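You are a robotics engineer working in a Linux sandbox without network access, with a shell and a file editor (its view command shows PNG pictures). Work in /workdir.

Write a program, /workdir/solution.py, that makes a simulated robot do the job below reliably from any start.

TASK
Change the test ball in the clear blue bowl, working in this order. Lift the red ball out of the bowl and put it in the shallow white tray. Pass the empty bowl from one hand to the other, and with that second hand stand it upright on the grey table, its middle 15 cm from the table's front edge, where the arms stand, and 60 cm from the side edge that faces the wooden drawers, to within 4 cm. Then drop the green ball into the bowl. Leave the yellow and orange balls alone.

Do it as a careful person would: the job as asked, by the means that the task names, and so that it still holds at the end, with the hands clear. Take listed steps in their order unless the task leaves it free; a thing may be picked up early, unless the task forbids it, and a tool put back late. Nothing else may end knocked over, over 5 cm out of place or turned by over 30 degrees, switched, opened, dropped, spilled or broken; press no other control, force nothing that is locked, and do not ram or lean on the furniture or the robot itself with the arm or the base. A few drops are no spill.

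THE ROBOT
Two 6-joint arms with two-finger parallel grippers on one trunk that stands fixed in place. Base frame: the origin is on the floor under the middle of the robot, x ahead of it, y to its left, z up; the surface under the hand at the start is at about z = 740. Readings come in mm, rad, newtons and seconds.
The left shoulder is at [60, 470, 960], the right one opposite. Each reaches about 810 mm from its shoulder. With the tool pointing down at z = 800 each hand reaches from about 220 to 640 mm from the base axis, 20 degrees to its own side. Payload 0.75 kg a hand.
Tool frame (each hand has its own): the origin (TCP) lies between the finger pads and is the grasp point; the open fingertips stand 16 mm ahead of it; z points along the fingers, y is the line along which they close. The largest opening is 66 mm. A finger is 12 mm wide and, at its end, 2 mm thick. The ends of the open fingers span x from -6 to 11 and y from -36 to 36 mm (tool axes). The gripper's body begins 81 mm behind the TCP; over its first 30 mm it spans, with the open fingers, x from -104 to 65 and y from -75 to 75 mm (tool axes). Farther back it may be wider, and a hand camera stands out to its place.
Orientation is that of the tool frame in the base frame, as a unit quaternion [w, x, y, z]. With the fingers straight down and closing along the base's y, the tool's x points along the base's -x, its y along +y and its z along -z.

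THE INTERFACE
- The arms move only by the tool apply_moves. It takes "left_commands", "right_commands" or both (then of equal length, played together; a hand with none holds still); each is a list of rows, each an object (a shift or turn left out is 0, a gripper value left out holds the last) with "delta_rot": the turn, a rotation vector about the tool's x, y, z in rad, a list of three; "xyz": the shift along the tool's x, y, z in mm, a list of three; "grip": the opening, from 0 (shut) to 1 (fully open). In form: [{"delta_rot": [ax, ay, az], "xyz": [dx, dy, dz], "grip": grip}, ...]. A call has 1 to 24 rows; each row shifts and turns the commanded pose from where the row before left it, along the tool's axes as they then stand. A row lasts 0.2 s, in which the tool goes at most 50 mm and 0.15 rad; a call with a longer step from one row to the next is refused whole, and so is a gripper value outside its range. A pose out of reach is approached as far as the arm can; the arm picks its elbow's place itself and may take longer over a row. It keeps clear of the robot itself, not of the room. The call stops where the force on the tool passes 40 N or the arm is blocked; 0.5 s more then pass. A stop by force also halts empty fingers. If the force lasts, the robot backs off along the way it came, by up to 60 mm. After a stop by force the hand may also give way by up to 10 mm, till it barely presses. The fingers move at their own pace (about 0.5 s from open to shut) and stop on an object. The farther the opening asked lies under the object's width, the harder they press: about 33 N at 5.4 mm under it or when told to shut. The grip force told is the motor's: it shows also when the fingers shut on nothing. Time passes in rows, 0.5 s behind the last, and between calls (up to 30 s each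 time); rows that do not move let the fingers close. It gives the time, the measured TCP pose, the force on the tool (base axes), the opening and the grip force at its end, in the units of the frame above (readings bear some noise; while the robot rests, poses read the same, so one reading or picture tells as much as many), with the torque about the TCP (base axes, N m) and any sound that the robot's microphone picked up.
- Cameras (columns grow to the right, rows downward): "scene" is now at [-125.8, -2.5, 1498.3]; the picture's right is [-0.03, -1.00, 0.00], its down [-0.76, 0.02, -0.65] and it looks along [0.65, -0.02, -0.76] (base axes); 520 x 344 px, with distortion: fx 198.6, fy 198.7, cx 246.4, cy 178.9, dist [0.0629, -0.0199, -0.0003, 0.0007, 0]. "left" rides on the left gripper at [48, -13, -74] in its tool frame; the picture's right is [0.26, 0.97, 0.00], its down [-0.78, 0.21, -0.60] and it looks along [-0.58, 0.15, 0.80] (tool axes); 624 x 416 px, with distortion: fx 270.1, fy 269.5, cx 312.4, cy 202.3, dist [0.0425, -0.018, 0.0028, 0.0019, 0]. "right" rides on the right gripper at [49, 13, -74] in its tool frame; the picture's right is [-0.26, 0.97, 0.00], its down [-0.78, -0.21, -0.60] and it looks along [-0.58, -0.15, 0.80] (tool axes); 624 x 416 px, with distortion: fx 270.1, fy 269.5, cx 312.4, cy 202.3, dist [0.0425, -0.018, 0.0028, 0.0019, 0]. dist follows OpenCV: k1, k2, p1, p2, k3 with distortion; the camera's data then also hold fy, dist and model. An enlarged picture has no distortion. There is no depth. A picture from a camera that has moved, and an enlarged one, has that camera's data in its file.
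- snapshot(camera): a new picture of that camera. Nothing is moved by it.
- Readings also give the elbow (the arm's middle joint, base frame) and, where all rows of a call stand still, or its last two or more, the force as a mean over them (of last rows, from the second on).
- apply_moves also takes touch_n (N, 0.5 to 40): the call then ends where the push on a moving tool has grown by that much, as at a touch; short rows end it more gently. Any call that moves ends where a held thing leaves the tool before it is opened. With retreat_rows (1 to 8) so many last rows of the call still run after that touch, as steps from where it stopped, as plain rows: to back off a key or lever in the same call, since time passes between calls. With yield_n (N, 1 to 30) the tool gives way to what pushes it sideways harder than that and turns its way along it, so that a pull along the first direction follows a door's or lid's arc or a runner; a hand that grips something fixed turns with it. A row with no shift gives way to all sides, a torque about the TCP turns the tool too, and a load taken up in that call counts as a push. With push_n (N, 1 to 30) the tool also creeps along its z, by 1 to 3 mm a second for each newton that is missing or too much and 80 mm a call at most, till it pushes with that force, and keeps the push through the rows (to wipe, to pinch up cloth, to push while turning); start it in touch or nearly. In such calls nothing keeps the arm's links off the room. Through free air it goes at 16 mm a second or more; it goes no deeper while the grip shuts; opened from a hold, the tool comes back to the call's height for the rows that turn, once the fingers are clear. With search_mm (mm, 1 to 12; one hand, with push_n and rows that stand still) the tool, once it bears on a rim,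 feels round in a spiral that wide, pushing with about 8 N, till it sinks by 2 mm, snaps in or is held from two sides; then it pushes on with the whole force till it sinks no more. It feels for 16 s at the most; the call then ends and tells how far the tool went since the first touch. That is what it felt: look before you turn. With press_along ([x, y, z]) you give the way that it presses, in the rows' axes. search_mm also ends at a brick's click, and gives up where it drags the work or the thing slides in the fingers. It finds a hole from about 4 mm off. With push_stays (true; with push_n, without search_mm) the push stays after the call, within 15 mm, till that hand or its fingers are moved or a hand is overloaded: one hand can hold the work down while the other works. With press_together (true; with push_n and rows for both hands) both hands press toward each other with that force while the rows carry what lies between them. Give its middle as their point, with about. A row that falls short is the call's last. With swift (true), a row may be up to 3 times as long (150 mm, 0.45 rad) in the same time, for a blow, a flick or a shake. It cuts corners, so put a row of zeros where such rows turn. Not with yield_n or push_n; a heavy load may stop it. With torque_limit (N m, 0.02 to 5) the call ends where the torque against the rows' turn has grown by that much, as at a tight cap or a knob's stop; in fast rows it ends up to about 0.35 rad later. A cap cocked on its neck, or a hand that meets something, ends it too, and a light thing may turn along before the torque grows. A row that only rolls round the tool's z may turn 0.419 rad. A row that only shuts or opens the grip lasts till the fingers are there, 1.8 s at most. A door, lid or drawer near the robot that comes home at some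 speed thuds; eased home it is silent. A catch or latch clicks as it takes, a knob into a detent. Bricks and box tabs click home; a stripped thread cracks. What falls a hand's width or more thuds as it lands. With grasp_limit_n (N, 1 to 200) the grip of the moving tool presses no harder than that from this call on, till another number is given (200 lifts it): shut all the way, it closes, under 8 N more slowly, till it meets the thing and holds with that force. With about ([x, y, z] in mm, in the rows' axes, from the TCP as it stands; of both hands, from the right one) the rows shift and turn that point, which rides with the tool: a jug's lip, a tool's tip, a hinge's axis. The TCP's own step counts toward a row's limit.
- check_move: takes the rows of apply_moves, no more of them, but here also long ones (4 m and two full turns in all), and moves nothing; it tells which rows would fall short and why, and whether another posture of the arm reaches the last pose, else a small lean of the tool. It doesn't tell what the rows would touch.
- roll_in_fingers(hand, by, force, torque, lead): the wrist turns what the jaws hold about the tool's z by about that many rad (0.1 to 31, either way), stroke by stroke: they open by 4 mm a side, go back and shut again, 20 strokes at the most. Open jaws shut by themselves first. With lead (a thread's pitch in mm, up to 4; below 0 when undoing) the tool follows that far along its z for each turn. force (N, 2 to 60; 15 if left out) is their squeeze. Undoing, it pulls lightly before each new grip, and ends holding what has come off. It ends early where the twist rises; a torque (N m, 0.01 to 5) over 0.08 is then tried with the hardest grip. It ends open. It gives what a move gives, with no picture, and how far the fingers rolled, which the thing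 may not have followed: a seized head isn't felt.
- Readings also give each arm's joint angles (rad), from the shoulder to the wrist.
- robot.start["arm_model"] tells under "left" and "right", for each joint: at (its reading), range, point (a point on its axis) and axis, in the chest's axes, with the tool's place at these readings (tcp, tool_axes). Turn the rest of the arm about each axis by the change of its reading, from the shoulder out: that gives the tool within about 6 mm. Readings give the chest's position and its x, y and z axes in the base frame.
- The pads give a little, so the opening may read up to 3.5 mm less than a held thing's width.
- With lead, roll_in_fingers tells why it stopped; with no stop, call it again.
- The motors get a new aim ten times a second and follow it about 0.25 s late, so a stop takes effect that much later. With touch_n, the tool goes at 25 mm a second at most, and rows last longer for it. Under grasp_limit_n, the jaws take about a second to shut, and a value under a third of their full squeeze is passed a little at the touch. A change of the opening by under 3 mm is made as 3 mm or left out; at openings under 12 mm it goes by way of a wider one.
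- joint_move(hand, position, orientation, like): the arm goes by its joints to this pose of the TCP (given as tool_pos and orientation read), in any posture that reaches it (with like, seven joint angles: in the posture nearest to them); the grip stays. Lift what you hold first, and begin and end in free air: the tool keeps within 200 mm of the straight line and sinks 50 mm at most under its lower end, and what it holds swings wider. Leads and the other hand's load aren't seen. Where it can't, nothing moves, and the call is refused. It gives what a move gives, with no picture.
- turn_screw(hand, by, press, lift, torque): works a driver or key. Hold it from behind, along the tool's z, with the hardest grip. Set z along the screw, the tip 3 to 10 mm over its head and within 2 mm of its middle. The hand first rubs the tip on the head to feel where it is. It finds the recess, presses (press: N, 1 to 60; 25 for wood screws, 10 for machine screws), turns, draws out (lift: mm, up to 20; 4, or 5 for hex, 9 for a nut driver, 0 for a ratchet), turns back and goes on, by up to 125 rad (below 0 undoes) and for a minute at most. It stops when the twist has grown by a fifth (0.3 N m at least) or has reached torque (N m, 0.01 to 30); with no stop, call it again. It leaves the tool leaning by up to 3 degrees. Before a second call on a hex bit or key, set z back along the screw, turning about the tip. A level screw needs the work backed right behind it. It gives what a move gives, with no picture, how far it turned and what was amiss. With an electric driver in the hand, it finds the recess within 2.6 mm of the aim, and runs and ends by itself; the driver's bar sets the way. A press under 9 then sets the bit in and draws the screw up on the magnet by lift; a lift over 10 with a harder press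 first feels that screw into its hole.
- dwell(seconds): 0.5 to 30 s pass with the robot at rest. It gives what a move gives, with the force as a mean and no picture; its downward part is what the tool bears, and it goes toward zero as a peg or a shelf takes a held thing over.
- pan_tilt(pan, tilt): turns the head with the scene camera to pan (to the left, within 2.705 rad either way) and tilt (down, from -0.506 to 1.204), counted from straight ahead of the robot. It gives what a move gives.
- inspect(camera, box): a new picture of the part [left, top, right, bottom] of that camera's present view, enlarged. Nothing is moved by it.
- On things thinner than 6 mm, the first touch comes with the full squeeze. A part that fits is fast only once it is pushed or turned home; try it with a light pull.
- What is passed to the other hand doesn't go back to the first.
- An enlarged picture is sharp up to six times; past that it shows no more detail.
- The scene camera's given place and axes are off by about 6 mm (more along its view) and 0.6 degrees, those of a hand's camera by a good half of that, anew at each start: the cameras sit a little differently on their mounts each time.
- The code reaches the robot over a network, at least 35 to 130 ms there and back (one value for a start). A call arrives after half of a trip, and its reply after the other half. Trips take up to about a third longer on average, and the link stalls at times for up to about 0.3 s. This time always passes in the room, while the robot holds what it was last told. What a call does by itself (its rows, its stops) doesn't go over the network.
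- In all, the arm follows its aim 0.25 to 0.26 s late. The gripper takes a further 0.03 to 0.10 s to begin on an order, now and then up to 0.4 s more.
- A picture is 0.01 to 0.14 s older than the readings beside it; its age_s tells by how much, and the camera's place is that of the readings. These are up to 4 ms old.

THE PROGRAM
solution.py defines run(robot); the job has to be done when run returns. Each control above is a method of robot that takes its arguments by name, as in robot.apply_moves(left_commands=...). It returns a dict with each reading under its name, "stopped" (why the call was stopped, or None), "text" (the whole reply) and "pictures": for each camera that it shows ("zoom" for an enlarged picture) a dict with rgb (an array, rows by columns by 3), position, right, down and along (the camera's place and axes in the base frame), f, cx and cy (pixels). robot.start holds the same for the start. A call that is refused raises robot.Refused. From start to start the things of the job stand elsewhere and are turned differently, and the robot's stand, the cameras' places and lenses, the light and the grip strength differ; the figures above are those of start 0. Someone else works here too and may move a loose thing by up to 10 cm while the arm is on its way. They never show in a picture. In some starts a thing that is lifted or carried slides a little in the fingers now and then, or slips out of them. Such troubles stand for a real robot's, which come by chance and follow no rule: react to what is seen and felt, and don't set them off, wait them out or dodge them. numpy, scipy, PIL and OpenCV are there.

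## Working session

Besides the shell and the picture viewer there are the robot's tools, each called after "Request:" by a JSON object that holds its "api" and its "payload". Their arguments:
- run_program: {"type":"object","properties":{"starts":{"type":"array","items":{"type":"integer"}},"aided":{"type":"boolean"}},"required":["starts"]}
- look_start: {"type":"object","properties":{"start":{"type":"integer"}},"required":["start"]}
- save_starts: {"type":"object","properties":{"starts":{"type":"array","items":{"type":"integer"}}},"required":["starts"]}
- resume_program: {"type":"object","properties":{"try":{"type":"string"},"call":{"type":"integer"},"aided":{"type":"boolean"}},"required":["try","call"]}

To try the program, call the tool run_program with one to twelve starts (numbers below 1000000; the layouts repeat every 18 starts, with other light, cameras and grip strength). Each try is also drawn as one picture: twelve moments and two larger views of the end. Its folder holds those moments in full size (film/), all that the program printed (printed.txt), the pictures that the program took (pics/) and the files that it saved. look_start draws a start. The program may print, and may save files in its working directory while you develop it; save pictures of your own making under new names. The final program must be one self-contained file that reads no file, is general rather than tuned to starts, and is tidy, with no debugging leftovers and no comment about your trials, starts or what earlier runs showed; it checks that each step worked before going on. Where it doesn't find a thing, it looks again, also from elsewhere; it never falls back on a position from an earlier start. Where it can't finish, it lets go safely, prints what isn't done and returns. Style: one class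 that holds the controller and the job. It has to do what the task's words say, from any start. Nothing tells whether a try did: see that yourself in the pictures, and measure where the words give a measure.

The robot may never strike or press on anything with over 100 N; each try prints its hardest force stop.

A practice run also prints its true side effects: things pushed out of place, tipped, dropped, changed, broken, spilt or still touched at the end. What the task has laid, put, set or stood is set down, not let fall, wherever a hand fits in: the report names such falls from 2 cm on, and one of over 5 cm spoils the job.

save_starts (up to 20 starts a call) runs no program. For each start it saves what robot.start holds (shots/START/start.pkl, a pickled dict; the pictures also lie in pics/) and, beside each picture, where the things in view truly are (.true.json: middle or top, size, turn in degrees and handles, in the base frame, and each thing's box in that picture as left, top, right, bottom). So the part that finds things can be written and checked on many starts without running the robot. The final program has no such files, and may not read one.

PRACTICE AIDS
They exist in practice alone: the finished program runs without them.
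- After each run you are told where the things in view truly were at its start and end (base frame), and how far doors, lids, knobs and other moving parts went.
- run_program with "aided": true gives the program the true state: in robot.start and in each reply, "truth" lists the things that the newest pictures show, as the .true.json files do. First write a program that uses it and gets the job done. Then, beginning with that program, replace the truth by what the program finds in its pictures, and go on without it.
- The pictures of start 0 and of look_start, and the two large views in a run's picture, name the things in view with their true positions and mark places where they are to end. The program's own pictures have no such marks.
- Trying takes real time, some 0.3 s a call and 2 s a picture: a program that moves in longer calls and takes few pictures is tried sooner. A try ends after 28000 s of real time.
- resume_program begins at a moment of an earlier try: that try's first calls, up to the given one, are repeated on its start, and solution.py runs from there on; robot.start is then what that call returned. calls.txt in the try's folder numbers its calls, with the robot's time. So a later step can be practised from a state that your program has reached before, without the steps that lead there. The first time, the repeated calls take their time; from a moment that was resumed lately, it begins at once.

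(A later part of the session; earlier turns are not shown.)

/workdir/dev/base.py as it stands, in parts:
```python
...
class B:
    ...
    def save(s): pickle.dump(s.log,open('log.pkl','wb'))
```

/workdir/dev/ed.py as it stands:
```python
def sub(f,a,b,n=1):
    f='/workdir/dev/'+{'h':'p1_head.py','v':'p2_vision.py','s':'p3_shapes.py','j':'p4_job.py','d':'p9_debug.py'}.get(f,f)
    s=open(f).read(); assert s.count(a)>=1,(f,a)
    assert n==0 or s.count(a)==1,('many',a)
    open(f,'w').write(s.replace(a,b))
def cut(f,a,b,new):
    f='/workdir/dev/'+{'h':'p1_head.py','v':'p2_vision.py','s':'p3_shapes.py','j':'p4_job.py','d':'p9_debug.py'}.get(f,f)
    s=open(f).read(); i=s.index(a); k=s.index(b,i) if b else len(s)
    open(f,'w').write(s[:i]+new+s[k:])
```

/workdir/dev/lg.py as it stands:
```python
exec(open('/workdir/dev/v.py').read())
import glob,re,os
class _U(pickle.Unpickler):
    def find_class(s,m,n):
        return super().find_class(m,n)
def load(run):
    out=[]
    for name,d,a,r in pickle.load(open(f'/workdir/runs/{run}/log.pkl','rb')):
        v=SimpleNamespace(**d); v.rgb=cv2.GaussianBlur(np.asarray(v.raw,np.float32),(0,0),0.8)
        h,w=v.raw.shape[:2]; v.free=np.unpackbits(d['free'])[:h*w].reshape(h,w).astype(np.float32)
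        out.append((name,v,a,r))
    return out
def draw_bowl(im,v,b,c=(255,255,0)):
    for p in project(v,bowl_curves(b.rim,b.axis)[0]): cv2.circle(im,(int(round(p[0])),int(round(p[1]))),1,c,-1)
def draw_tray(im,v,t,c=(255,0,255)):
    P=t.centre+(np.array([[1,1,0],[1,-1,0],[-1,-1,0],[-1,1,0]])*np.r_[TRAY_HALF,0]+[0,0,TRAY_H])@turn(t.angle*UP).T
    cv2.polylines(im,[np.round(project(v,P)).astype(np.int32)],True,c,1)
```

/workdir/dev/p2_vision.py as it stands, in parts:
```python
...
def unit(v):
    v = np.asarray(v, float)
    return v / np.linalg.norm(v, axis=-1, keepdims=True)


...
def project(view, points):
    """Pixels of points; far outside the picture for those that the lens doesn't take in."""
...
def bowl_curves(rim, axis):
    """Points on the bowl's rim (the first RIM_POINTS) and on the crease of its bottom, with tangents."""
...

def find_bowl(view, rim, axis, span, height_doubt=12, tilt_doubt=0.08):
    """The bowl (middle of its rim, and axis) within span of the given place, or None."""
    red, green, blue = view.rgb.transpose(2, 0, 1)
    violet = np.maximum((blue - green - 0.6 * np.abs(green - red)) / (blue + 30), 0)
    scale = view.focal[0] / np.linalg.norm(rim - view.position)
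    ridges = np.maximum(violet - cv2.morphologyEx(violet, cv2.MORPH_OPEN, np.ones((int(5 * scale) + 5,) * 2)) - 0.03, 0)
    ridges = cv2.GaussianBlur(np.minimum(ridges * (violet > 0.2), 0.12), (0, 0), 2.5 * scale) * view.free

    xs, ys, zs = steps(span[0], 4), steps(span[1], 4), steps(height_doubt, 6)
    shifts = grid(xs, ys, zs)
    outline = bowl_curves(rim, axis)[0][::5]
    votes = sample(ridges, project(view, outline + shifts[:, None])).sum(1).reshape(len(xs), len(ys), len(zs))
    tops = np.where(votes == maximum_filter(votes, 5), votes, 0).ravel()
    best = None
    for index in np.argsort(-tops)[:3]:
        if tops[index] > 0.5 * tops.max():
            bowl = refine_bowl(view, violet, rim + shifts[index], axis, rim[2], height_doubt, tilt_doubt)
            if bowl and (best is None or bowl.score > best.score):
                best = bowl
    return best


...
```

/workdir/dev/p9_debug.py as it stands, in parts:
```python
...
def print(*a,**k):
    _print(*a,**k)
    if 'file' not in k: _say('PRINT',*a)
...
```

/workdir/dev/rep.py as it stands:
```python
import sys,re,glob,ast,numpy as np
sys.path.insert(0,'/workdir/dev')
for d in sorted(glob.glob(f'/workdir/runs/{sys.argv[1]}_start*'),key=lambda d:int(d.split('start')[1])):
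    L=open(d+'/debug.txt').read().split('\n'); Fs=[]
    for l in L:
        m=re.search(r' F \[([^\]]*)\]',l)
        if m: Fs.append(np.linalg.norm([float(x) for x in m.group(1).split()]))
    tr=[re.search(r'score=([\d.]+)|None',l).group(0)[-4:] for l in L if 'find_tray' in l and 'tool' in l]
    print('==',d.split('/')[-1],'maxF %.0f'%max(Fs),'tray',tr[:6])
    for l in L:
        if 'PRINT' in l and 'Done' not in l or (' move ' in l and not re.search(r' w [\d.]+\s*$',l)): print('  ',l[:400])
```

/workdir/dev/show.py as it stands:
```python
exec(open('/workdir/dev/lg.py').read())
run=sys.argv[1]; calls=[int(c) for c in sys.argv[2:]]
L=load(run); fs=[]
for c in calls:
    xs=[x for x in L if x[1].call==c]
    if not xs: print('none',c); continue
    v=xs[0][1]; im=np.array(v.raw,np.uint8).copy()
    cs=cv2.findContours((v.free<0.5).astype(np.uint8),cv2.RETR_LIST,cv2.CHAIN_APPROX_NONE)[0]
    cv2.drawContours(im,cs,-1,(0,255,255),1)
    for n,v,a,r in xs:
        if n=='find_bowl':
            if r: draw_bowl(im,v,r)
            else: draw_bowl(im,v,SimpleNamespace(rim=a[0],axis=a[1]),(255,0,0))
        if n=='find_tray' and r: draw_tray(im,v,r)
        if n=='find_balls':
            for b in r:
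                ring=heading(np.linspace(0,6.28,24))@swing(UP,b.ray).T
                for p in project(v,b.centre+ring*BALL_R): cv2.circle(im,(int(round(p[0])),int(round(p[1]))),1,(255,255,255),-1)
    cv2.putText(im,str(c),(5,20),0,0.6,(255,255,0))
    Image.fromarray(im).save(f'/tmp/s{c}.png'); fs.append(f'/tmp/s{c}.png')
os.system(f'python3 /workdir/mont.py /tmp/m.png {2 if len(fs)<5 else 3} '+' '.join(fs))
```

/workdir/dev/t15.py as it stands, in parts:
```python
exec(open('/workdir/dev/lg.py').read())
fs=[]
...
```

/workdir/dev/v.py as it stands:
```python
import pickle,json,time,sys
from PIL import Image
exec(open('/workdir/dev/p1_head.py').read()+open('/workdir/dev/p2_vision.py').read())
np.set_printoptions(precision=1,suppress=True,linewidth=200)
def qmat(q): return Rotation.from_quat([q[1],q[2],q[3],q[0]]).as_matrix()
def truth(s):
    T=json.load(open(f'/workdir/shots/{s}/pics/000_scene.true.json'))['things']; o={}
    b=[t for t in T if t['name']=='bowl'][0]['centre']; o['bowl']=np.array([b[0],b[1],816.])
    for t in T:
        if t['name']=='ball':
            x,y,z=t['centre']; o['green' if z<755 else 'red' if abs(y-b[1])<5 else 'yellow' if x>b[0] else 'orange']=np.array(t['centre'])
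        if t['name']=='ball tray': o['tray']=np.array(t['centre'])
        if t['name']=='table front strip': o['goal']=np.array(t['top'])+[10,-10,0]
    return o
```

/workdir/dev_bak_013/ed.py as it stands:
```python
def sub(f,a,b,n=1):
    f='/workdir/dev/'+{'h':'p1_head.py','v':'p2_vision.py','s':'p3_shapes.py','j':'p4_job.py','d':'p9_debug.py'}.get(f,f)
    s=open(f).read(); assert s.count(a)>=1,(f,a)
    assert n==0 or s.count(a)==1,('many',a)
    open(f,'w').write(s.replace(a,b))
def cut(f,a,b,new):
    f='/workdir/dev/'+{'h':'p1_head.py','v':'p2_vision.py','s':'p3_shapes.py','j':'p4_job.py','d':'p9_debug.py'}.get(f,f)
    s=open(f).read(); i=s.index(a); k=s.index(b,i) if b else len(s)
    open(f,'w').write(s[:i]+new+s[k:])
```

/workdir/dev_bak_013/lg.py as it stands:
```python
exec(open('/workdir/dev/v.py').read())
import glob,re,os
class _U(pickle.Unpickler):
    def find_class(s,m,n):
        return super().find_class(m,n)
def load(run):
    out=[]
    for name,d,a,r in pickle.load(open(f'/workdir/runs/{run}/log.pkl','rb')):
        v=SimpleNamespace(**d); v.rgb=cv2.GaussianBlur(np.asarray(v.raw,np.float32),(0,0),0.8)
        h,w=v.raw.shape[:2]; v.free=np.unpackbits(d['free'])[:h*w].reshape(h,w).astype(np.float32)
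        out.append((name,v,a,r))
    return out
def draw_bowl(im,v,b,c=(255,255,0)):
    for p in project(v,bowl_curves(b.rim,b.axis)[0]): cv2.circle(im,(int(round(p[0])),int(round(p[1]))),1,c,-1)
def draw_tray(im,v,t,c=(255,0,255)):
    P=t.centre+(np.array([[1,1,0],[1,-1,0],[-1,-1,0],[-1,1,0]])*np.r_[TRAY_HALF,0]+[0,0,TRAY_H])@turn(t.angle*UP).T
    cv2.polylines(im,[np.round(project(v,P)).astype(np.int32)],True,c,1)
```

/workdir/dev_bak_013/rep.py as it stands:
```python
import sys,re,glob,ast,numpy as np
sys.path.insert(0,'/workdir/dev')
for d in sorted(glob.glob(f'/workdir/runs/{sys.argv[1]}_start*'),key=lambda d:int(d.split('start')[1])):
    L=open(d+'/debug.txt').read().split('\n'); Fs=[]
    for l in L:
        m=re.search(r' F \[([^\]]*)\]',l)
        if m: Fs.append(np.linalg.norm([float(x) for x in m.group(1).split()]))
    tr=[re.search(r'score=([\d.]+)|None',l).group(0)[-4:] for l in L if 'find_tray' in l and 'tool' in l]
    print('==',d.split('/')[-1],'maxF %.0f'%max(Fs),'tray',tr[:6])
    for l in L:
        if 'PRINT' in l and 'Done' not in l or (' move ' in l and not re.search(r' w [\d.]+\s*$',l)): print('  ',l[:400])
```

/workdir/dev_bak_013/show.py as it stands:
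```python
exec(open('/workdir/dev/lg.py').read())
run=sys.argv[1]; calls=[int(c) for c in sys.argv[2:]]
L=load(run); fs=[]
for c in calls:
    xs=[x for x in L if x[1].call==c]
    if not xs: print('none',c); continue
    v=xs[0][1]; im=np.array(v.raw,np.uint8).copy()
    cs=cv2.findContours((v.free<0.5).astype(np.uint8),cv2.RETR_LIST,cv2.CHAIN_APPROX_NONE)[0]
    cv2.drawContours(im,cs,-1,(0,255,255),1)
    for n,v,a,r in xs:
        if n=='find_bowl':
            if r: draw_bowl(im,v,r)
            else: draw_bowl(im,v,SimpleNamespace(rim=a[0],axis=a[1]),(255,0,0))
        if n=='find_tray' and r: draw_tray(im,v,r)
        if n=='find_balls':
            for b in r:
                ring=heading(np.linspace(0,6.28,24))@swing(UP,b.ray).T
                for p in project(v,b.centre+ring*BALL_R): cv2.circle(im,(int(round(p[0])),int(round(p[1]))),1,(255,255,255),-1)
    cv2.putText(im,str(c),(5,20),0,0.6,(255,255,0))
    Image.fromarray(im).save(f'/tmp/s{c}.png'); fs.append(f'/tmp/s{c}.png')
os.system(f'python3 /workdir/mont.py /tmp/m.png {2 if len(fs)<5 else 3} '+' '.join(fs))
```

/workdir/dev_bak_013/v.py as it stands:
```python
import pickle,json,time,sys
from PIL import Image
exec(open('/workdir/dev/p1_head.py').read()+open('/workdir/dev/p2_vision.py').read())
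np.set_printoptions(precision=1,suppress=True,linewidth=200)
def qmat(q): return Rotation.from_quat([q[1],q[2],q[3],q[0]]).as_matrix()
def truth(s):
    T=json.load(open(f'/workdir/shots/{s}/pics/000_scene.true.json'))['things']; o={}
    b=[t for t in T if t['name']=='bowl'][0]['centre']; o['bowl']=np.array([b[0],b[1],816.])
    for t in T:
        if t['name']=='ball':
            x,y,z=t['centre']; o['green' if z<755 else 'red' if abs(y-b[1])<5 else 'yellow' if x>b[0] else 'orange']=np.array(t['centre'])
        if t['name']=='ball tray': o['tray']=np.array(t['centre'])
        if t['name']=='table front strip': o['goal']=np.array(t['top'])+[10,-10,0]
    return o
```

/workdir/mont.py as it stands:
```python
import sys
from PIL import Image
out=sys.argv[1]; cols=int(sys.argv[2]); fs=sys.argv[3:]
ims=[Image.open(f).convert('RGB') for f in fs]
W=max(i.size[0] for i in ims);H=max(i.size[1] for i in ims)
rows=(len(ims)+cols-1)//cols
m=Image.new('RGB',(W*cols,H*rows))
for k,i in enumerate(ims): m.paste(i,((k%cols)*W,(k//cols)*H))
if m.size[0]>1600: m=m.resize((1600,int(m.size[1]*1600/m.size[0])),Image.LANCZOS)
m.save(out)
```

```bash
cd /workdir; python3 dev/rep.py 014 | cut -c1-250 | grep -v "front edge"; grep -v "ball_grip\| move \|TRUTH\|find_balls" runs/014_start28/debug.txt | cut -c1-200 | head -60
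```

```text
== 014_start18 maxF 31 tray ['0.61', '0.43']
== 014_start19 maxF 31 tray ['0.59', '0.44']
== 014_start20 maxF 23 tray ['0.58', '0.51']
   [ 141.7 #107] PRINT Setback: the bowl isn't where it was seen
== 014_start21 maxF 26 tray ['0.64', '0.47']
== 014_start22 maxF 35 tray ['0.58', '0.42', 'None']
   [ 141.3 #112]       move left 2 pos [518.2 108.6 760.3] lag [2.6 1.2 9. ] F [ 26.8 -15.   -0.2] w 26.1 stopped in row 1 (left hand): the force on the tool passed its limit at 40 N (the readings are from after the stop); the commanded pose is now t
   [ 142.3 #112] PRINT Setback: the left hand was stopped: stopped in row 1 (left hand): the force on the tool passed its limit at 40 N (the readings are from after the stop); the commanded pose is now the measured one
   [ 142.3 #113]       move right 5 pos [ 390.1 -339.8 1046.6] lag [ 0.1  0.2 -3.4] F [3.4 1.9 1.4] w 43.3  ['stops so far: 1, the hardest at 40 N']
   [ 143.9 #114]       move left 5 pos [517.1 108.8 762.9] lag [-1.1  0.2  2.6] F [-20.5  11.8   1.9] w 41.7  ['stops so far: 1, the hardest at 40 N']
   [ 145.5 #115]       move left 3 pos [513.9 110.7 763.4] lag [ -4.3   2.1 -13.5] F [ 18.2 -11.1  -7.3] w 41.7  ['stops so far: 1, the hardest at 40 N']
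   [ 146.6 #116]       move left 2 pos [512.8 111.4 767.7] lag [ -5.4   2.8 -16.2] F [ 20.6 -12.5  -9.5] w 41.7  ['stops so far: 1, the hardest at 40 N']
   [ 147.8 #117]       move left 9 pos [531.5 138.8 847.4] lag [ -5.3   0.3 -19.3] F [-1.5  0.1 -7. ] w 41.7  ['stops so far: 1, the hardest at 40 N']
   [ 150.2 #118]       move left 24 pos [ 392.   336.9 1048.6] lag [ 2.  -3.1 -1.4] F [15.4 -6.4  3.7] w 41.7  ['stops so far: 1, the hardest at 40 N']
   [ 155.5 #121]       move left 2 pos [ 391.   337.6 1048.4] lag [ 1.  -2.4 -1.6] F [12.2 -5.8  2.4] w 41.7  ['stops so far: 1, the hardest at 40 N']
   [ 159.6 #122]       move left 12 pos [538.  120.7 883.1] lag [-0.2  1.6  7.6] F [-25.3  18.2  -2.2] w 41.7  ['stops so far: 1, the hardest at 40 N']
   [ 162.6 #124]       move left 9 pos [521.3 111.8 819.7] lag [ 1.7  0.5 11. ] F [ 1.2 -0.5  6.1] w 41.7  ['stops so far: 1, the hardest at 40 N']
   [ 165.0 #126]       move left 5 pos [517.7 110.9 782.4] lag [-0.3  1.6  7.6] F [-10.9   9.1   3.3] w 41.7  ['stops so far: 1, the hardest at 40 N']
   [ 166.7 #127] PRINT Setback: the green ball isn't where it was seen
   [ 166.7 #128]       move right 5 pos [ 389.9 -340.  1046.3] lag [-0.1  0.  -3.7] F [0.  0.1 0. ] w 43.3  ['stops so far: 1, the hardest at 40 N']
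   [ 168.4 #129]       move left 5 pos [517.8 110.4 782.2] lag [-0.2  1.1  7.4] F [-7.6  5.8  4.1] w 41.7  ['stops so far: 1, the hardest at 40 N']
   [ 170.0 #130]       move left 3 pos [513.7 113.3 783.4] lag [ -4.3   4.  -12.8] F [-2.7  2.  -6. ] w 41.7  ['stops so far: 1, the hardest at 40 N']
   [ 171.2 #131]       move left 2 pos [512.6 114.2 784.9] lag [ -5.4   4.9 -18.3] F [-2.9  1.9 -8.8] w 41.7  ['stops so far: 1, the hardest at 40 N']
   [ 172.2 #132]       move left 2 pos [512.3 114.2 789.7] lag [ -5.7   4.9 -20.5] F [-1.2  1.  -9.5] w 41.7  ['stops so far: 1, the hardest at 40 N']
   [ 173.2 #133]       move left 9 pos [510.7 120.8 879.3] lag [ -4.1   0.9 -20.2] F [-0.8  0.2 -8.9] w 41.7  ['stops so far: 1, the hardest at 40 N']
   [ 175.6 #134]       move left 11 pos [ 392.1  338.  1049. ] lag [ 2.1 -2.  -1. ] F [14.9 -5.9  3.5] w 41.7  ['stops so far: 1, the hardest at 40 N']
   [ 178.3 #137]       move left 2 pos [ 391.5  338.4 1048.8] lag [ 1.5 -1.6 -1.2] F [13.6 -6.   3.3] w 41.7  ['stops so far: 1, the hardest at 40 N']
   [ 182.3 #138]       move left 24 pos [538.1 135.  878.3] lag [0.3 1.4 6.8] F [-24.6  13.5  -1.9] w 41.7  ['stops so far: 1, the hardest at 40 N']
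   [ 187.7 #140]       move left 9 pos [522.6 123.  814.7] lag [2.  0.8 9.6] F [-2.8  2.7  4.5] w 41.7  ['stops so far: 1, the hardest at 40 N']
   [ 190.2 #142]       move left 5 pos [517.  116.2 781.6] lag [0.4 2.1 7.8] F [-15.2  10.6   3.9] w 41.7  ['stops so far: 1, the hardest at 40 N']
   [ 191.8 #144]       move left 4 pos [516.8 108.9 761.5] lag [0.3 2.8 8.1] F [-21.1  14.9   7.6] w 41.7  ['stops so far: 1, the hardest at 40 N']
   [ 193.3 #146]       move left 2 pos [517.2 107.8 760.7] lag [0.7 1.7 7.3] F [-19.5  12.8   5.3] w 22.6  ['stops so far: 1, the hardest at 40 N']
   [ 194.6 #147]       move left 3 pos [512.4 110.7 761. ] lag [ -4.1   4.6 -13.7] F [-5.3  3.6 -5.6] w 22.6  ['stops so far: 1, the hardest at 40 N']
   [ 195.8 #148]       move left 2 pos [510.5 111.6 762. ] lag [ -6.    5.5 -19.7] F [ 4.3 -2.5 -9.7] w 22.6  ['stops so far: 1, the hardest at 40 N']
   [ 196.7 #149]       move left 2 pos [510.9 111.4 768.7] lag [ -5.6   5.3 -20. ] F [ 2.5 -2.6 -8.9] w 22.6  ['stops so far: 1, the hardest at 40 N']
   [ 197.7 #150]       move left 9 pos [517.3 132.4 854.2] lag [ -5.    0.8 -20.6] F [-0.4 -0.5 -9.4] w 22.6  ['stops so far: 1, the hardest at 40 N']
   [ 200.1 #151]       move left 21 pos [436.6 104.3 876.8] lag [  0.7   1.7 -13.7] F [ 14.7 -13.5  -4.5] w 22.6  ['stops so far: 1, the hardest at 40 N']
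   [ 204.9 #153]       move left 4 pos [427.3 106.9 846.1] lag [ -0.8   3.8 -12.9] F [ 17.5 -17.6  -4. ] w 22.6  ['stops so far: 1, the hardest at 40 N']
   [ 206.4 #156]       move left 7 pos [431.1 102.4 799.7] lag [2.7 0.7 9.8] F [ 2.4 -2.1  4.8] w 22.6  ['stops so far: 1, the hardest at 40 N']
   [ 208.6 #157]       move left 3 pos [425.3 106.8 773.9] lag [0.5 2.1 6.6] F [-14.1  14.6   2.5] w 22.6  ['stops so far: 1, the hardest at 40 N']
   [ 209.8 #158]       move left 2 pos [426.3 105.6 775.4] lag [-0.8  2.3  5. ] F [-13.3  12.1   3.4] w 22.6  ['stops so far: 1, the hardest at 40 N']
   [ 210.8 #159]       move left 5 pos [427.6 104.8 776.9] lag [0.5 1.5 6.5] F [-14.4  14.9   2.3] w 37.8  ['stops so far: 1, the hardest at 40 N']
   [ 212.6 #160]       move left 3 pos [423.5 109.  779.3] lag [ -3.6   5.7 -11.6] F [-4.3  3.4 -6.6] w 37.8  ['stops so far: 1, the hardest at 40 N']
   [ 213.8 #161]       move left 2 pos [422.7 109.7 781.2] lag [ -4.4   6.4 -16.7] F [ 0.2  0.2 -9. ] w 37.8  ['stops so far: 1, the hardest at 40 N']
   [ 214.8 #162]       move left 8 pos [425.1 107.5 861.9] lag [ -2.2   4.3 -16. ] F [-1.4  1.5 -8.6] w 37.8  ['stops so far: 1, the hardest at 40 N']
   [ 216.9 #163]       move left 11 pos [ 391.9  338.4 1046.7] lag [ 1.9 -1.6 -3.3] F [11.4 -6.3  0.4] w 37.8  ['stops so far: 1, the hardest at 40 N']
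== 014_start23 maxF 24 tray ['0.63', '0.44']
== 014_start24 maxF 27 tray ['0.62', '0.42']
== 014_start25 maxF 30 tray ['0.80', '0.63']
== 014_start26 maxF 34 tray ['0.56', '0.48']
== 014_start27 maxF 29 tray ['0.54', '0.40']
== 014_start28 maxF 31 tray ['None', 'None', 'None', '0.64', '0.65', '0.61']
   [1237.7 #705] PRINT Not done: put the red ball in the tray; pass the bowl to the other hand; stand the bowl on its mark; drop the green ball into the bowl
== 014_start29 maxF 29 tray ['0.72', '0.42']
[   0.0 #0]     fit_mount  -> [[ 54.9 -14.5 -79. ] R(x[0.25 0.97 0.  ] z[-0.57  0.15  0.8 ])] 0.1s 
[   0.0 #0]     fit_mount  -> [[ 45.6  13.2 -70.4] R(x[-0.25  0.97 -0.01] z[-0.58 -0.14  0.8 ])] 0.1s 
[   6.0 #4] survey []
[   6.0 #5]     find_bowl  -> None 0.5s 
[   6.0 #5]     find_tray  -> <centre=[ 394. -380.  740.] angle=90.01 score=0.88> 0.3s 
[   6.0 #6]     find_bowl  -> None 0.8s 
[   6.0 #6]     find_tray  -> None 0.3s 
[   6.0 #7]     find_bowl  -> None 0.4s 
[   6.0 #7]     find_tray  -> None 0.3s 
[  12.6 #10]     find_bowl  -> None 0.3s tool [388.4 136.5 980.9]
[  12.6 #10]     find_tray  -> None 0.2s tool [388.4 136.5 980.9]
[  18.7 #14]     find_bowl  -> <rim=[ 413.6 -211.5  816.4] axis=[-1.1  1.1 57.3] score=0.78> 0.3s tool [ 385.8 -169.3  976. ]
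[  18.7 #14]     find_tray  -> None 0.2s tool [ 385.8 -169.3  976. ]
[  21.5 #15]    things {'bowl': '<rim=[ 413.7 -211.5  816. ] axis=[-1.1  1.1 57.3] score=0.78>', 'red': '<centre=[ 397.5 -219.7  757. ] score=1.00>', 'green': '<centre=[355.6 -45.7 753. ] score=1.00>'
[  21.5 #16]     find_bowl  -> <rim=[ 390.1 -217.   823.3] axis=[ 1.1 -0.8 57.3] score=0.42> 0.1s 
[  21.5 #17]     find_edge  -> <normal=[  0.  -57.3   0. ] distance=454.00 score=343.53> 0.3s 
[  21.5 #17] measure_front_edge []
[  26.7 #20]     find_bowl  -> <rim=[ 414.4 -212.2  813.2] axis=[-0.9  1.2 57.3] score=0.88> 0.2s tool [ 440.3 -259.7  975.8]
[  30.7 #22]     find_bowl  -> None 0.2s 
[  36.6 #25]     find_bowl  -> <rim=[ 412.2 -211.1  821.6] axis=[ 2.1  2.2 57.2] score=0.68> 0.3s tool [404.  -86.4 936.9]
[  41.7 #27]     find_bowl  -> None 0.1s 
[  47.1 #30]     find_bowl  -> <rim=[ 414.5 -211.3  813.2] axis=[-0.8  1.  57.3] score=0.91> 0.1s tool [ 458.2 -244.6  976.7]
[  51.5 #32]     find_bowl  -> None 0.1s 
[  57.9 #35]     find_bowl  -> <rim=[ 411.  -211.6  823. ] axis=[ 2.1  1.8 57.2] score=0.72> 0.1s tool [419.9 -98.2 949. ]
[  63.3 #37]     find_bowl  -> None 0.2s 
[  67.6 #40]     find_bowl  -> <rim=[ 413.9 -212.8  813.3] axis=[-1.1  1.2 57.3] score=0.95> 0.2s tool [ 419.4 -267.9  977.7]
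[  70.9 #42]     find_bowl  -> None 0.2s 
[  76.3 #45]     find_bowl  -> <rim=[ 408.4 -210.4  819.9] axis=[ 2.   1.7 57.2] score=0.70> 0.1s tool [392.7 -98.9 946.4]
[  80.6 #47]     find_bowl  -> None 0.1s 
[  80.6 #47] PRINT Setback: the table's front edge wasn't found
[  80.6 #47] free_hands []
[  80.6 #47] release [left 42.00]
[  82.6 #48] release [right 42.00]
[  84.4 #49] survey []
[  84.4 #50]     find_bowl  -> None 0.6s 
[  84.4 #50]     find_tray  -> <centre=[ 394. -378.  740.] angle=90.01 score=0.85> 0.3s 
[  84.4 #51]     find_bowl  -> None 0.6s 
[  84.4 #51]     find_tray  -> None 0.3s 
[  84.4 #52]     find_bowl  -> None 0.4s 
[  84.4 #52]     find_tray  -> None 0.3s 
[  90.5 #55]     find_bowl  -> <rim=[ 413.1 -212.8  814.4] axis=[-0.9  1.1 57.3] score=0.96> 0.3s tool [ 373.7 -247.6  981.6]
[  90.5 #55]     find_tray  -> None 0.1s tool [ 373.7 -247.6  981.6]
[  92.9 #56]    things {'bowl': '<rim=[ 412.5 -213.2  816. ] axis=[-0.9  1.1 57.3] score=0.96>', 'red': '<centre=[ 398.  -219.9  757. ] score=1.00>', 'green': '<centre=[356.3 -47.6 753. ] score=1.00>'
[  92.9 #57]     find_bowl  -> <rim=[ 394.6 -219.   817.5] axis=[ 1.2 -0.9 57.3] score=0.43> 0.1s 
[  92.9 #58]     find_edge  -> <normal=[  0.  -57.3   0. ] distance=454.00 score=342.88> 0.3s 
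[  92.9 #58] measure_front_edge []
[  98.2 #61]     find_bowl  -> <rim=[ 414.5 -212.3  813.1] axis=[-1.   1.1 57.3] score=0.90> 0.2s tool [ 438.4 -262.7  976.8]
[ 102.1 #63]     find_bowl  -> None 0.2s 
[ 108.1 #66]     find_bowl  -> <rim=[ 412.1 -211.   821.4] axis=[ 2.1  2.3 57.2] score=0.71> 0.3s tool [404.8 -86.9 937.6]
[ 113.1 #68]     find_bowl  -> None 0.2s 
[ 118.6 #71]     find_bowl  -> <rim=[ 414.3 -211.3  813.3] axis=[-0.8  1.1 57.3] score=0.91> 0.2s tool [ 455.2 -247.1  976.5]
[ 123.0 #73]     find_bowl  -> None 0.2s 
[ 129.5 #76]     find_bowl  -> <rim=[ 411.3 -211.3  822.9] axis=[ 2.   1.8 57.2] score=0.75> 0.2s tool [417.3 -97.9 945.6]
[ 135.1 #78]     find_bowl  -> None 0.2s 
[ 139.3 #81]     find_bowl  -> <rim=[ 414.1 -212.5  813.3] axis=[-1.1  1.2 57.3] score=0.98> 0.1s tool [ 418.1 -268.2  977.3]
[ 142.6 #83]     find_bowl  -> None 0.2s 
[ 147.6 #86]     find_bowl  -> <rim=[ 412.  -209.5  820.5] axis=[ 2.4  2.2 57.2] score=0.62> 0.2s tool [381.4 -82.2 927.4]
[ 151.7 #88]     find_bowl  -> None 0.2s 
[ 151.7 #88] PRINT Setback: the table's front edge wasn't found
[ 151.7 #88] free_hands []
```

```bash
cd /workdir && python3 dev/show.py 014_start28 5 16 22 20
```

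```text
(no output)
```

View /tmp/m.png

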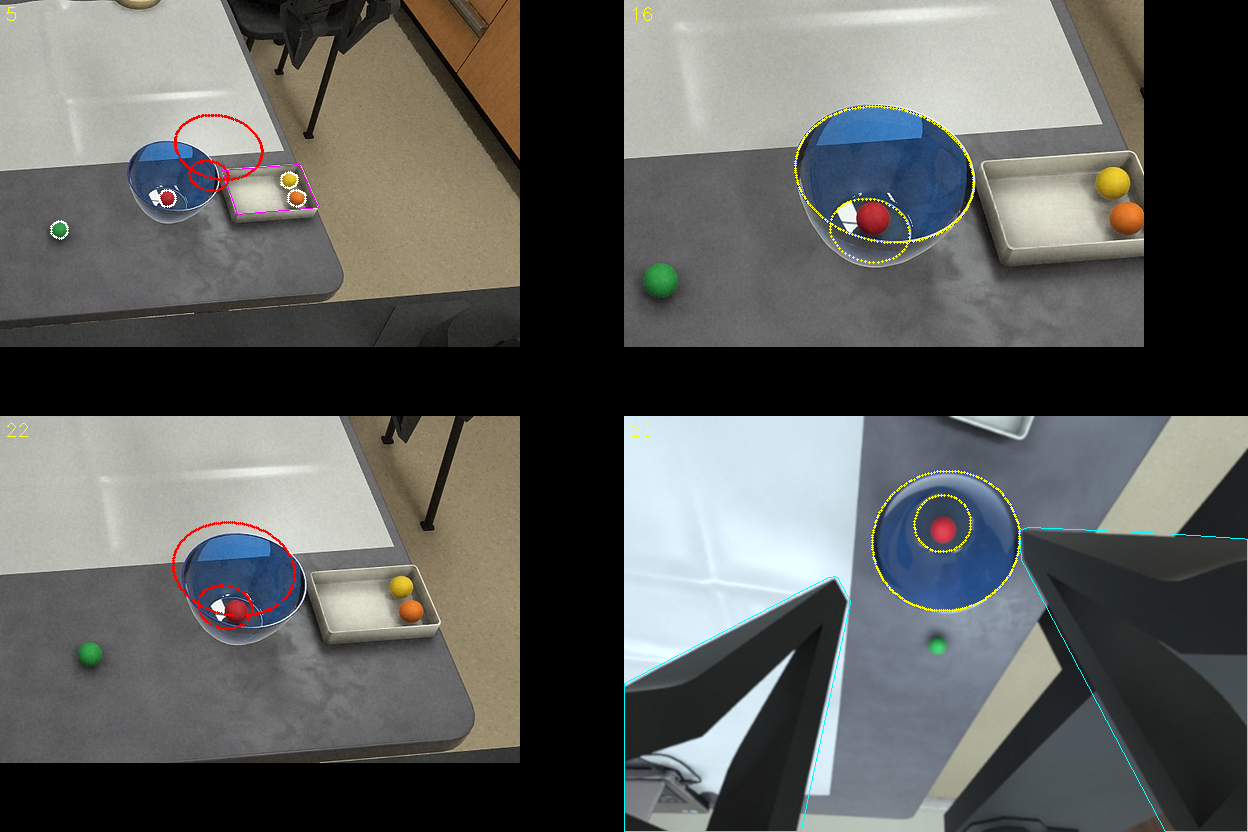

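```bash
cd /workdir && cat > /tmp/a.py <<'EOF'
exec(open('/workdir/dev/lg.py').read())
L=load('014_start28'); fs=[]
for c,box in ((22,(170,100,320,240)),(16,(160,90,360,280))):
    v=[x for x in L if x[1].call==c][0][1]
    red, green, blue = v.rgb.transpose(2, 0, 1)
    violet = np.maximum((blue - green - 0.6 * np.abs(green - red)) / (blue + 30), 0)
    x0,y0,x1,y1=box
    for k,im in enumerate((np.array(v.raw,np.uint8),np.repeat(np.clip(violet*500,0,255)[...,None],3,2).astype(np.uint8))):
        im=cv2.resize(im[y0:y1,x0:x1],(620,580),interpolation=cv2.INTER_CUBIC)
        Image.fromarray(im).save(f'/tmp/s{c}_{k}.png'); fs.append(f'/tmp/s{c}_{k}.png')
os.system('python3 /workdir/mont.py /tmp/m.png 2 '+' '.join(fs))
EOF
python3 /tmp/a.py; cat mont.py
```

```text
import sys
from PIL import Image
out=sys.argv[1]; cols=int(sys.argv[2]); fs=sys.argv[3:]
ims=[Image.open(f).convert('RGB') for f in fs]
W=max(i.size[0] for i in ims);H=max(i.size[1] for i in ims)
rows=(len(ims)+cols-1)//cols
m=Image.new('RGB',(W*cols,H*rows))
for k,i in enumerate(ims): m.paste(i,((k%cols)*W,(k//cols)*H))
if m.size[0]>1600: m=m.resize((1600,int(m.size[1]*1600/m.size[0])),Image.LANCZOS)
m.save(out)
```

View /tmp/m.png

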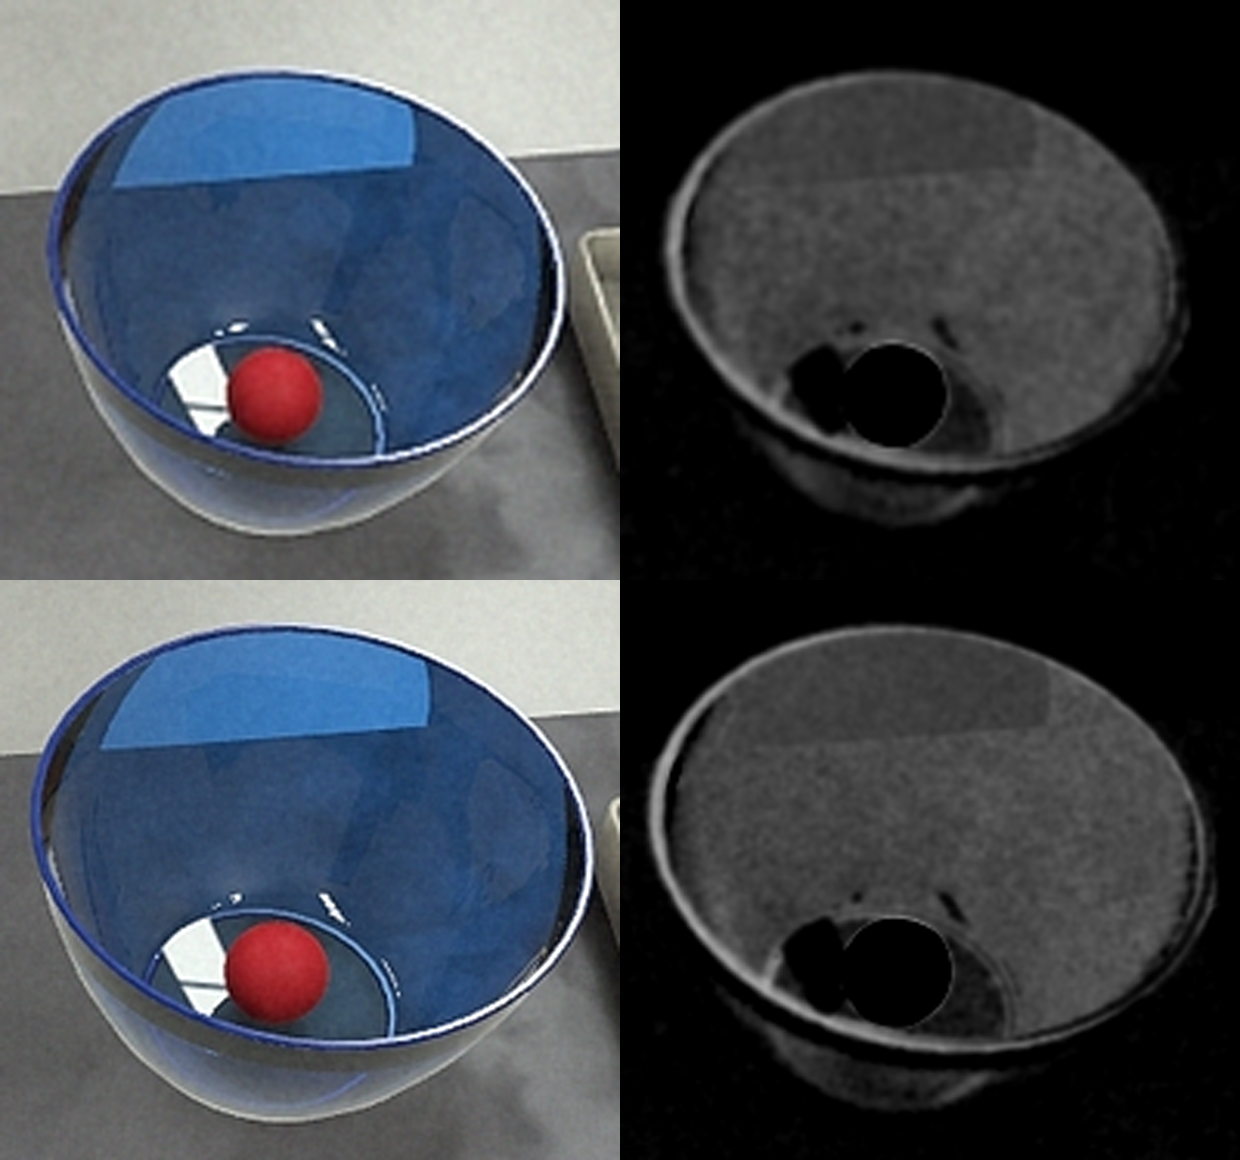

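```bash
cd /workdir && cat dev/v.py | head -30; du -sh runs/*/log.pkl | awk '{s+=$1} END{print s}'; ls runs | wc -l; df -h /workdir | tail -1; cp dev/p2_vision.py dev/p2_old.py
```

```text
import pickle,json,time,sys
from PIL import Image
exec(open('/workdir/dev/p1_head.py').read()+open('/workdir/dev/p2_vision.py').read())
np.set_printoptions(precision=1,suppress=True,linewidth=200)
def qmat(q): return Rotation.from_quat([q[1],q[2],q[3],q[0]]).as_matrix()
def truth(s):
    T=json.load(open(f'/workdir/shots/{s}/pics/000_scene.true.json'))['things']; o={}
    b=[t for t in T if t['name']=='bowl'][0]['centre']; o['bowl']=np.array([b[0],b[1],816.])
    for t in T:
        if t['name']=='ball':
            x,y,z=t['centre']; o['green' if z<755 else 'red' if abs(y-b[1])<5 else 'yellow' if x>b[0] else 'orange']=np.array(t['centre'])
        if t['name']=='ball tray': o['tray']=np.array(t['centre'])
        if t['name']=='table front strip': o['goal']=np.array(t['top'])+[10,-10,0]
    return o
1557
51
/dev/vda        252G  3.9G   78G   5% /
```

```bash
cd /workdir && cat > /tmp/e.py <<'EOF'
exec(open('dev/ed.py').read())
cut('v','''def find_bowl(view''','''    xs, ys, zs = steps''','''def find_bowl(view, rim, axis, span, height_doubt=12, tilt_doubt=0.08):
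    """The bowl (middle of its rim, and axis) within span of the given place, or None.
    The rim shows as a violet line, or as a white one next to the blue where it glints."""
    scale = view.focal[0] / np.linalg.norm(rim - view.position)
    patch = np.ones((int(5 * scale) + 5,) * 2, np.uint8)
    red, green, blue = view.rgb.transpose(2, 0, 1)
    violet = np.maximum((blue - green - 0.6 * np.abs(green - red)) / (blue + 30), 0)
    glint = cv2.morphologyEx(np.log(view.rgb.min(2) + 15), cv2.MORPH_TOPHAT, patch)
    by_blue = cv2.dilate((violet > 0.14).astype(np.uint8), patch, iterations=2)
    violet = np.maximum(violet, 0.45 * np.tanh(1.4 * glint) * by_blue)
    ridges = np.maximum(cv2.morphologyEx(violet, cv2.MORPH_TOPHAT, patch) - 0.03, 0)
    ridges = cv2.GaussianBlur(np.minimum(ridges * (violet > 0.2), 0.12), (0, 0), 2.5 * scale) * view.free

''')
EOF
python3 /tmp/e.py
cat > dev/t20.py <<'EOF'
exec(open('/workdir/dev/lg.py').read())
def items(run,kind):
    for name,d,a,r in pickle.load(open(f'/workdir/runs/{run}/log.pkl','rb')):
        if name!=kind: continue
        v=SimpleNamespace(**d); v.rgb=cv2.GaussianBlur(np.asarray(v.raw,np.float32),(0,0),0.8)
        h,w=v.raw.shape[:2]; v.free=np.unpackbits(d['free'])[:h*w].reshape(h,w).astype(np.float32)
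        yield v,a,r
if __name__=='__main__':
  out=[]
  for pat in sys.argv[2:]:
    for d in sorted(glob.glob(f'/workdir/runs/{pat}*')):
        run=d.split('/')[-1]
        for v,a,r in items(run,'find_bowl'):
            if v.call>(130 if run=='014_start28' else 999): break
            n=find_bowl(v,*a)
            out.append((run,v.call,hasattr(v,'tool'),a,r,n,v.position))
  pickle.dump(out,open(sys.argv[1],'wb'))
EOF
(time python3 dev/t20.py /tmp/r1.pkl 013) 2>&1 | tail -3 & (python3 dev/t20.py /tmp/r2.pkl 014 012) ; wait
cat > dev/t21.py <<'EOF'
exec(open('/workdir/dev/v.py').read())
R=sum((pickle.load(open(f,'rb')) for f in sys.argv[1:]),[])
for hand in (False,True):
    D=[];S=[]
    for run,c,h,a,r,n,p in R:
        if h!=hand: continue
        if r and n:
            d=np.linalg.norm(np.cross(unit(r.rim-p),n.rim-r.rim)); t=np.degrees(np.linalg.norm(r.axis-n.axis))
            dz=(n.rim-r.rim)@unit(r.rim-p)
            D.append((d,dz,t));S.append((r.score,n.score))
            if d>1.5 or t>2.5 or (hand and abs(dz)>3): print(run,c,'hand' if h else 'scene','d %.1f dz %.1f t %.1f'%(d,dz,t),'%.2f %.2f'%(r.score,n.score))
        elif r or n: print(run,c,'hand' if h else 'scene','old',r and (r.rim,round(r.score,2)),'new',n and (n.rim,round(n.score,2)))
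    D=np.array(D);S=np.array(S); print('hand' if hand else 'scene',len(D),'mean',D.mean(0),'sd',D.std(0),'score pct',np.percentile(S,[0,5,50],axis=0).T*100)
EOF
python3 dev/t21.py /tmp/r1.pkl /tmp/r2.pkl
```

```text
real	1m13.871s
user	0m58.576s
sys	0m12.660s
013_start14 5 scene old None new (array([ 467.7, -193.9,  820. ]), np.float64(0.51))
013_start14 65 scene old None new (array([ 473.9, -197.1,  811.5]), np.float64(0.46))
014_start19 5 scene old (array([ 401.3, -138.9,  816. ]), np.float64(0.46)) new None
014_start19 6 scene old (array([ 401.5, -138.9,  816. ]), np.float64(0.35)) new None
014_start19 46 scene old (array([ 401.1, -139.4,  816. ]), np.float64(0.5)) new None
014_start19 47 scene old (array([ 401.3, -139.4,  816. ]), np.float64(0.34)) new None
014_start19 59 scene d 4.0 dz -27.7 t 3.0 0.75 0.50
014_start28 5 scene old None new (array([ 396.2, -218.9,  816.5]), np.float64(0.42))
014_start28 22 scene old None new (array([ 397.6, -220.1,  814.4]), np.float64(0.62))
014_start28 27 scene old None new (array([ 397.6, -220.1,  814.5]), np.float64(0.57))
014_start28 32 scene old None new (array([ 397.6, -220.1,  814.4]), np.float64(0.61))
014_start28 37 scene old None new (array([ 397.5, -220. ,  814.6]), np.float64(0.59))
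014_start28 42 scene old None new (array([ 397.5, -220. ,  814.5]), np.float64(0.59))
014_start28 47 scene old None new (array([ 397.5, -220.1,  814.5]), np.float64(0.59))
014_start28 50 scene old None new (array([ 401.9, -221.2,  809. ]), np.float64(0.45))
014_start28 63 scene old None new (array([ 398.4, -220.4,  813.5]), np.float64(0.6))
014_start28 68 scene old None new (array([ 398.6, -220.5,  813.3]), np.float64(0.6))
014_start28 73 scene old None new (array([ 398.4, -220.4,  813.5]), np.float64(0.59))
014_start28 78 scene old None new (array([ 398.3, -220.3,  813.6]), np.float64(0.6))
014_start28 83 scene old None new (array([ 398.2, -220.3,  813.7]), np.float64(0.6))
014_start28 88 scene old None new (array([ 398.5, -220.4,  813.4]), np.float64(0.58))
014_start28 91 scene old None new (array([ 402.8, -221.7,  808. ]), np.float64(0.42))
014_start28 104 scene old None new (array([ 397.8, -220.1,  814.3]), np.float64(0.59))
014_start28 109 scene old None new (array([ 398.2, -220.3,  813.9]), np.float64(0.59))
014_start28 114 scene old None new (array([ 398.4, -220.4,  813.5]), np.float64(0.58))
014_start28 119 scene old None new (array([ 398.1, -220.3,  814. ]), np.float64(0.6))
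014_start28 124 scene old None new (array([ 398. , -220.2,  814. ]), np.float64(0.6))
014_start28 129 scene old None new (array([ 398.2, -220.3,  813.8]), np.float64(0.58))
012_start10 5 scene old None new (array([ 419.7, -216. ,  818.5]), np.float64(0.57))
012_start10 55 scene old None new (array([ 426. , -219.1,  810.7]), np.float64(0.53))
scene 333 mean [0.2 3.  0.2] sd [0.3 5.6 0.3] score pct [[32.1 49.4 82.5]
 [37.1 53.2 77.9]]
013_start11 56 hand d 1.7 dz -1.9 t 0.5 0.32 0.35
013_start12 58 hand d 1.6 dz -1.8 t 0.1 0.35 0.28
013_start13 100 hand d 0.3 dz -4.0 t 0.5 0.49 0.48
013_start14 14 hand d 0.5 dz -3.2 t 0.5 0.84 0.84
014_start19 64 hand d 3.1 dz 1.8 t 2.7 0.60 0.52
hand 270 mean [ 0.3 -0.1  0.2] sd [0.3 0.6 0.2] score pct [[28.3 34.6 52.1]
 [25.  35.  50.8]]
```

```bash
cd /workdir && cat > dev/t22.py <<'EOF'
exec(open('/workdir/dev/lg.py').read())
exec(open('/workdir/dev/t20.py').read().split("if __name__")[0].split('\n',1)[1])
fs=[]; keep=[]
_rf=refine_bowl
def refine_bowl(view,violet,*a):
    keep.append(violet); return _rf(view,violet,*a)
for spec in sys.argv[1:]:
    run,c=spec.split(':'); c=int(c)
    v,a,r=[x for x in items(run,'find_bowl') if x[0].call==c][0]
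    n=find_bowl(v,*a); b=n or r
    P=project(v,bowl_curves(b.rim,b.axis)[0]); lo=np.maximum(P.min(0).astype(int)-12,0); hi=P.max(0).astype(int)+12
    for k,im in enumerate((np.array(v.raw,np.uint8),np.repeat(np.clip(keep[-1]*500,0,255)[...,None],3,2).astype(np.uint8))):
        im=im[lo[1]:hi[1],lo[0]:hi[0]]; s=400/max(im.shape[:2])
        im=cv2.resize(im,None,fx=s,fy=s,interpolation=cv2.INTER_CUBIC)
        if k and n:
            for p in (P[::3]-lo+0.5)*s-0.5: cv2.circle(im,(int(round(p[0])),int(round(p[1]))),1,(255,0,0),-1)
        Image.fromarray(im).save(f'/tmp/s{len(fs)}.png'); fs.append(f'/tmp/s{len(fs)}.png')
os.system('python3 /workdir/mont.py /tmp/m.png 4 '+' '.join(fs))
EOF
python3 dev/t22.py 014_start19:5 014_start19:6 014_start19:59 014_start19:64 014_start28:5 013_start14:5
```

```text
(no output)
```

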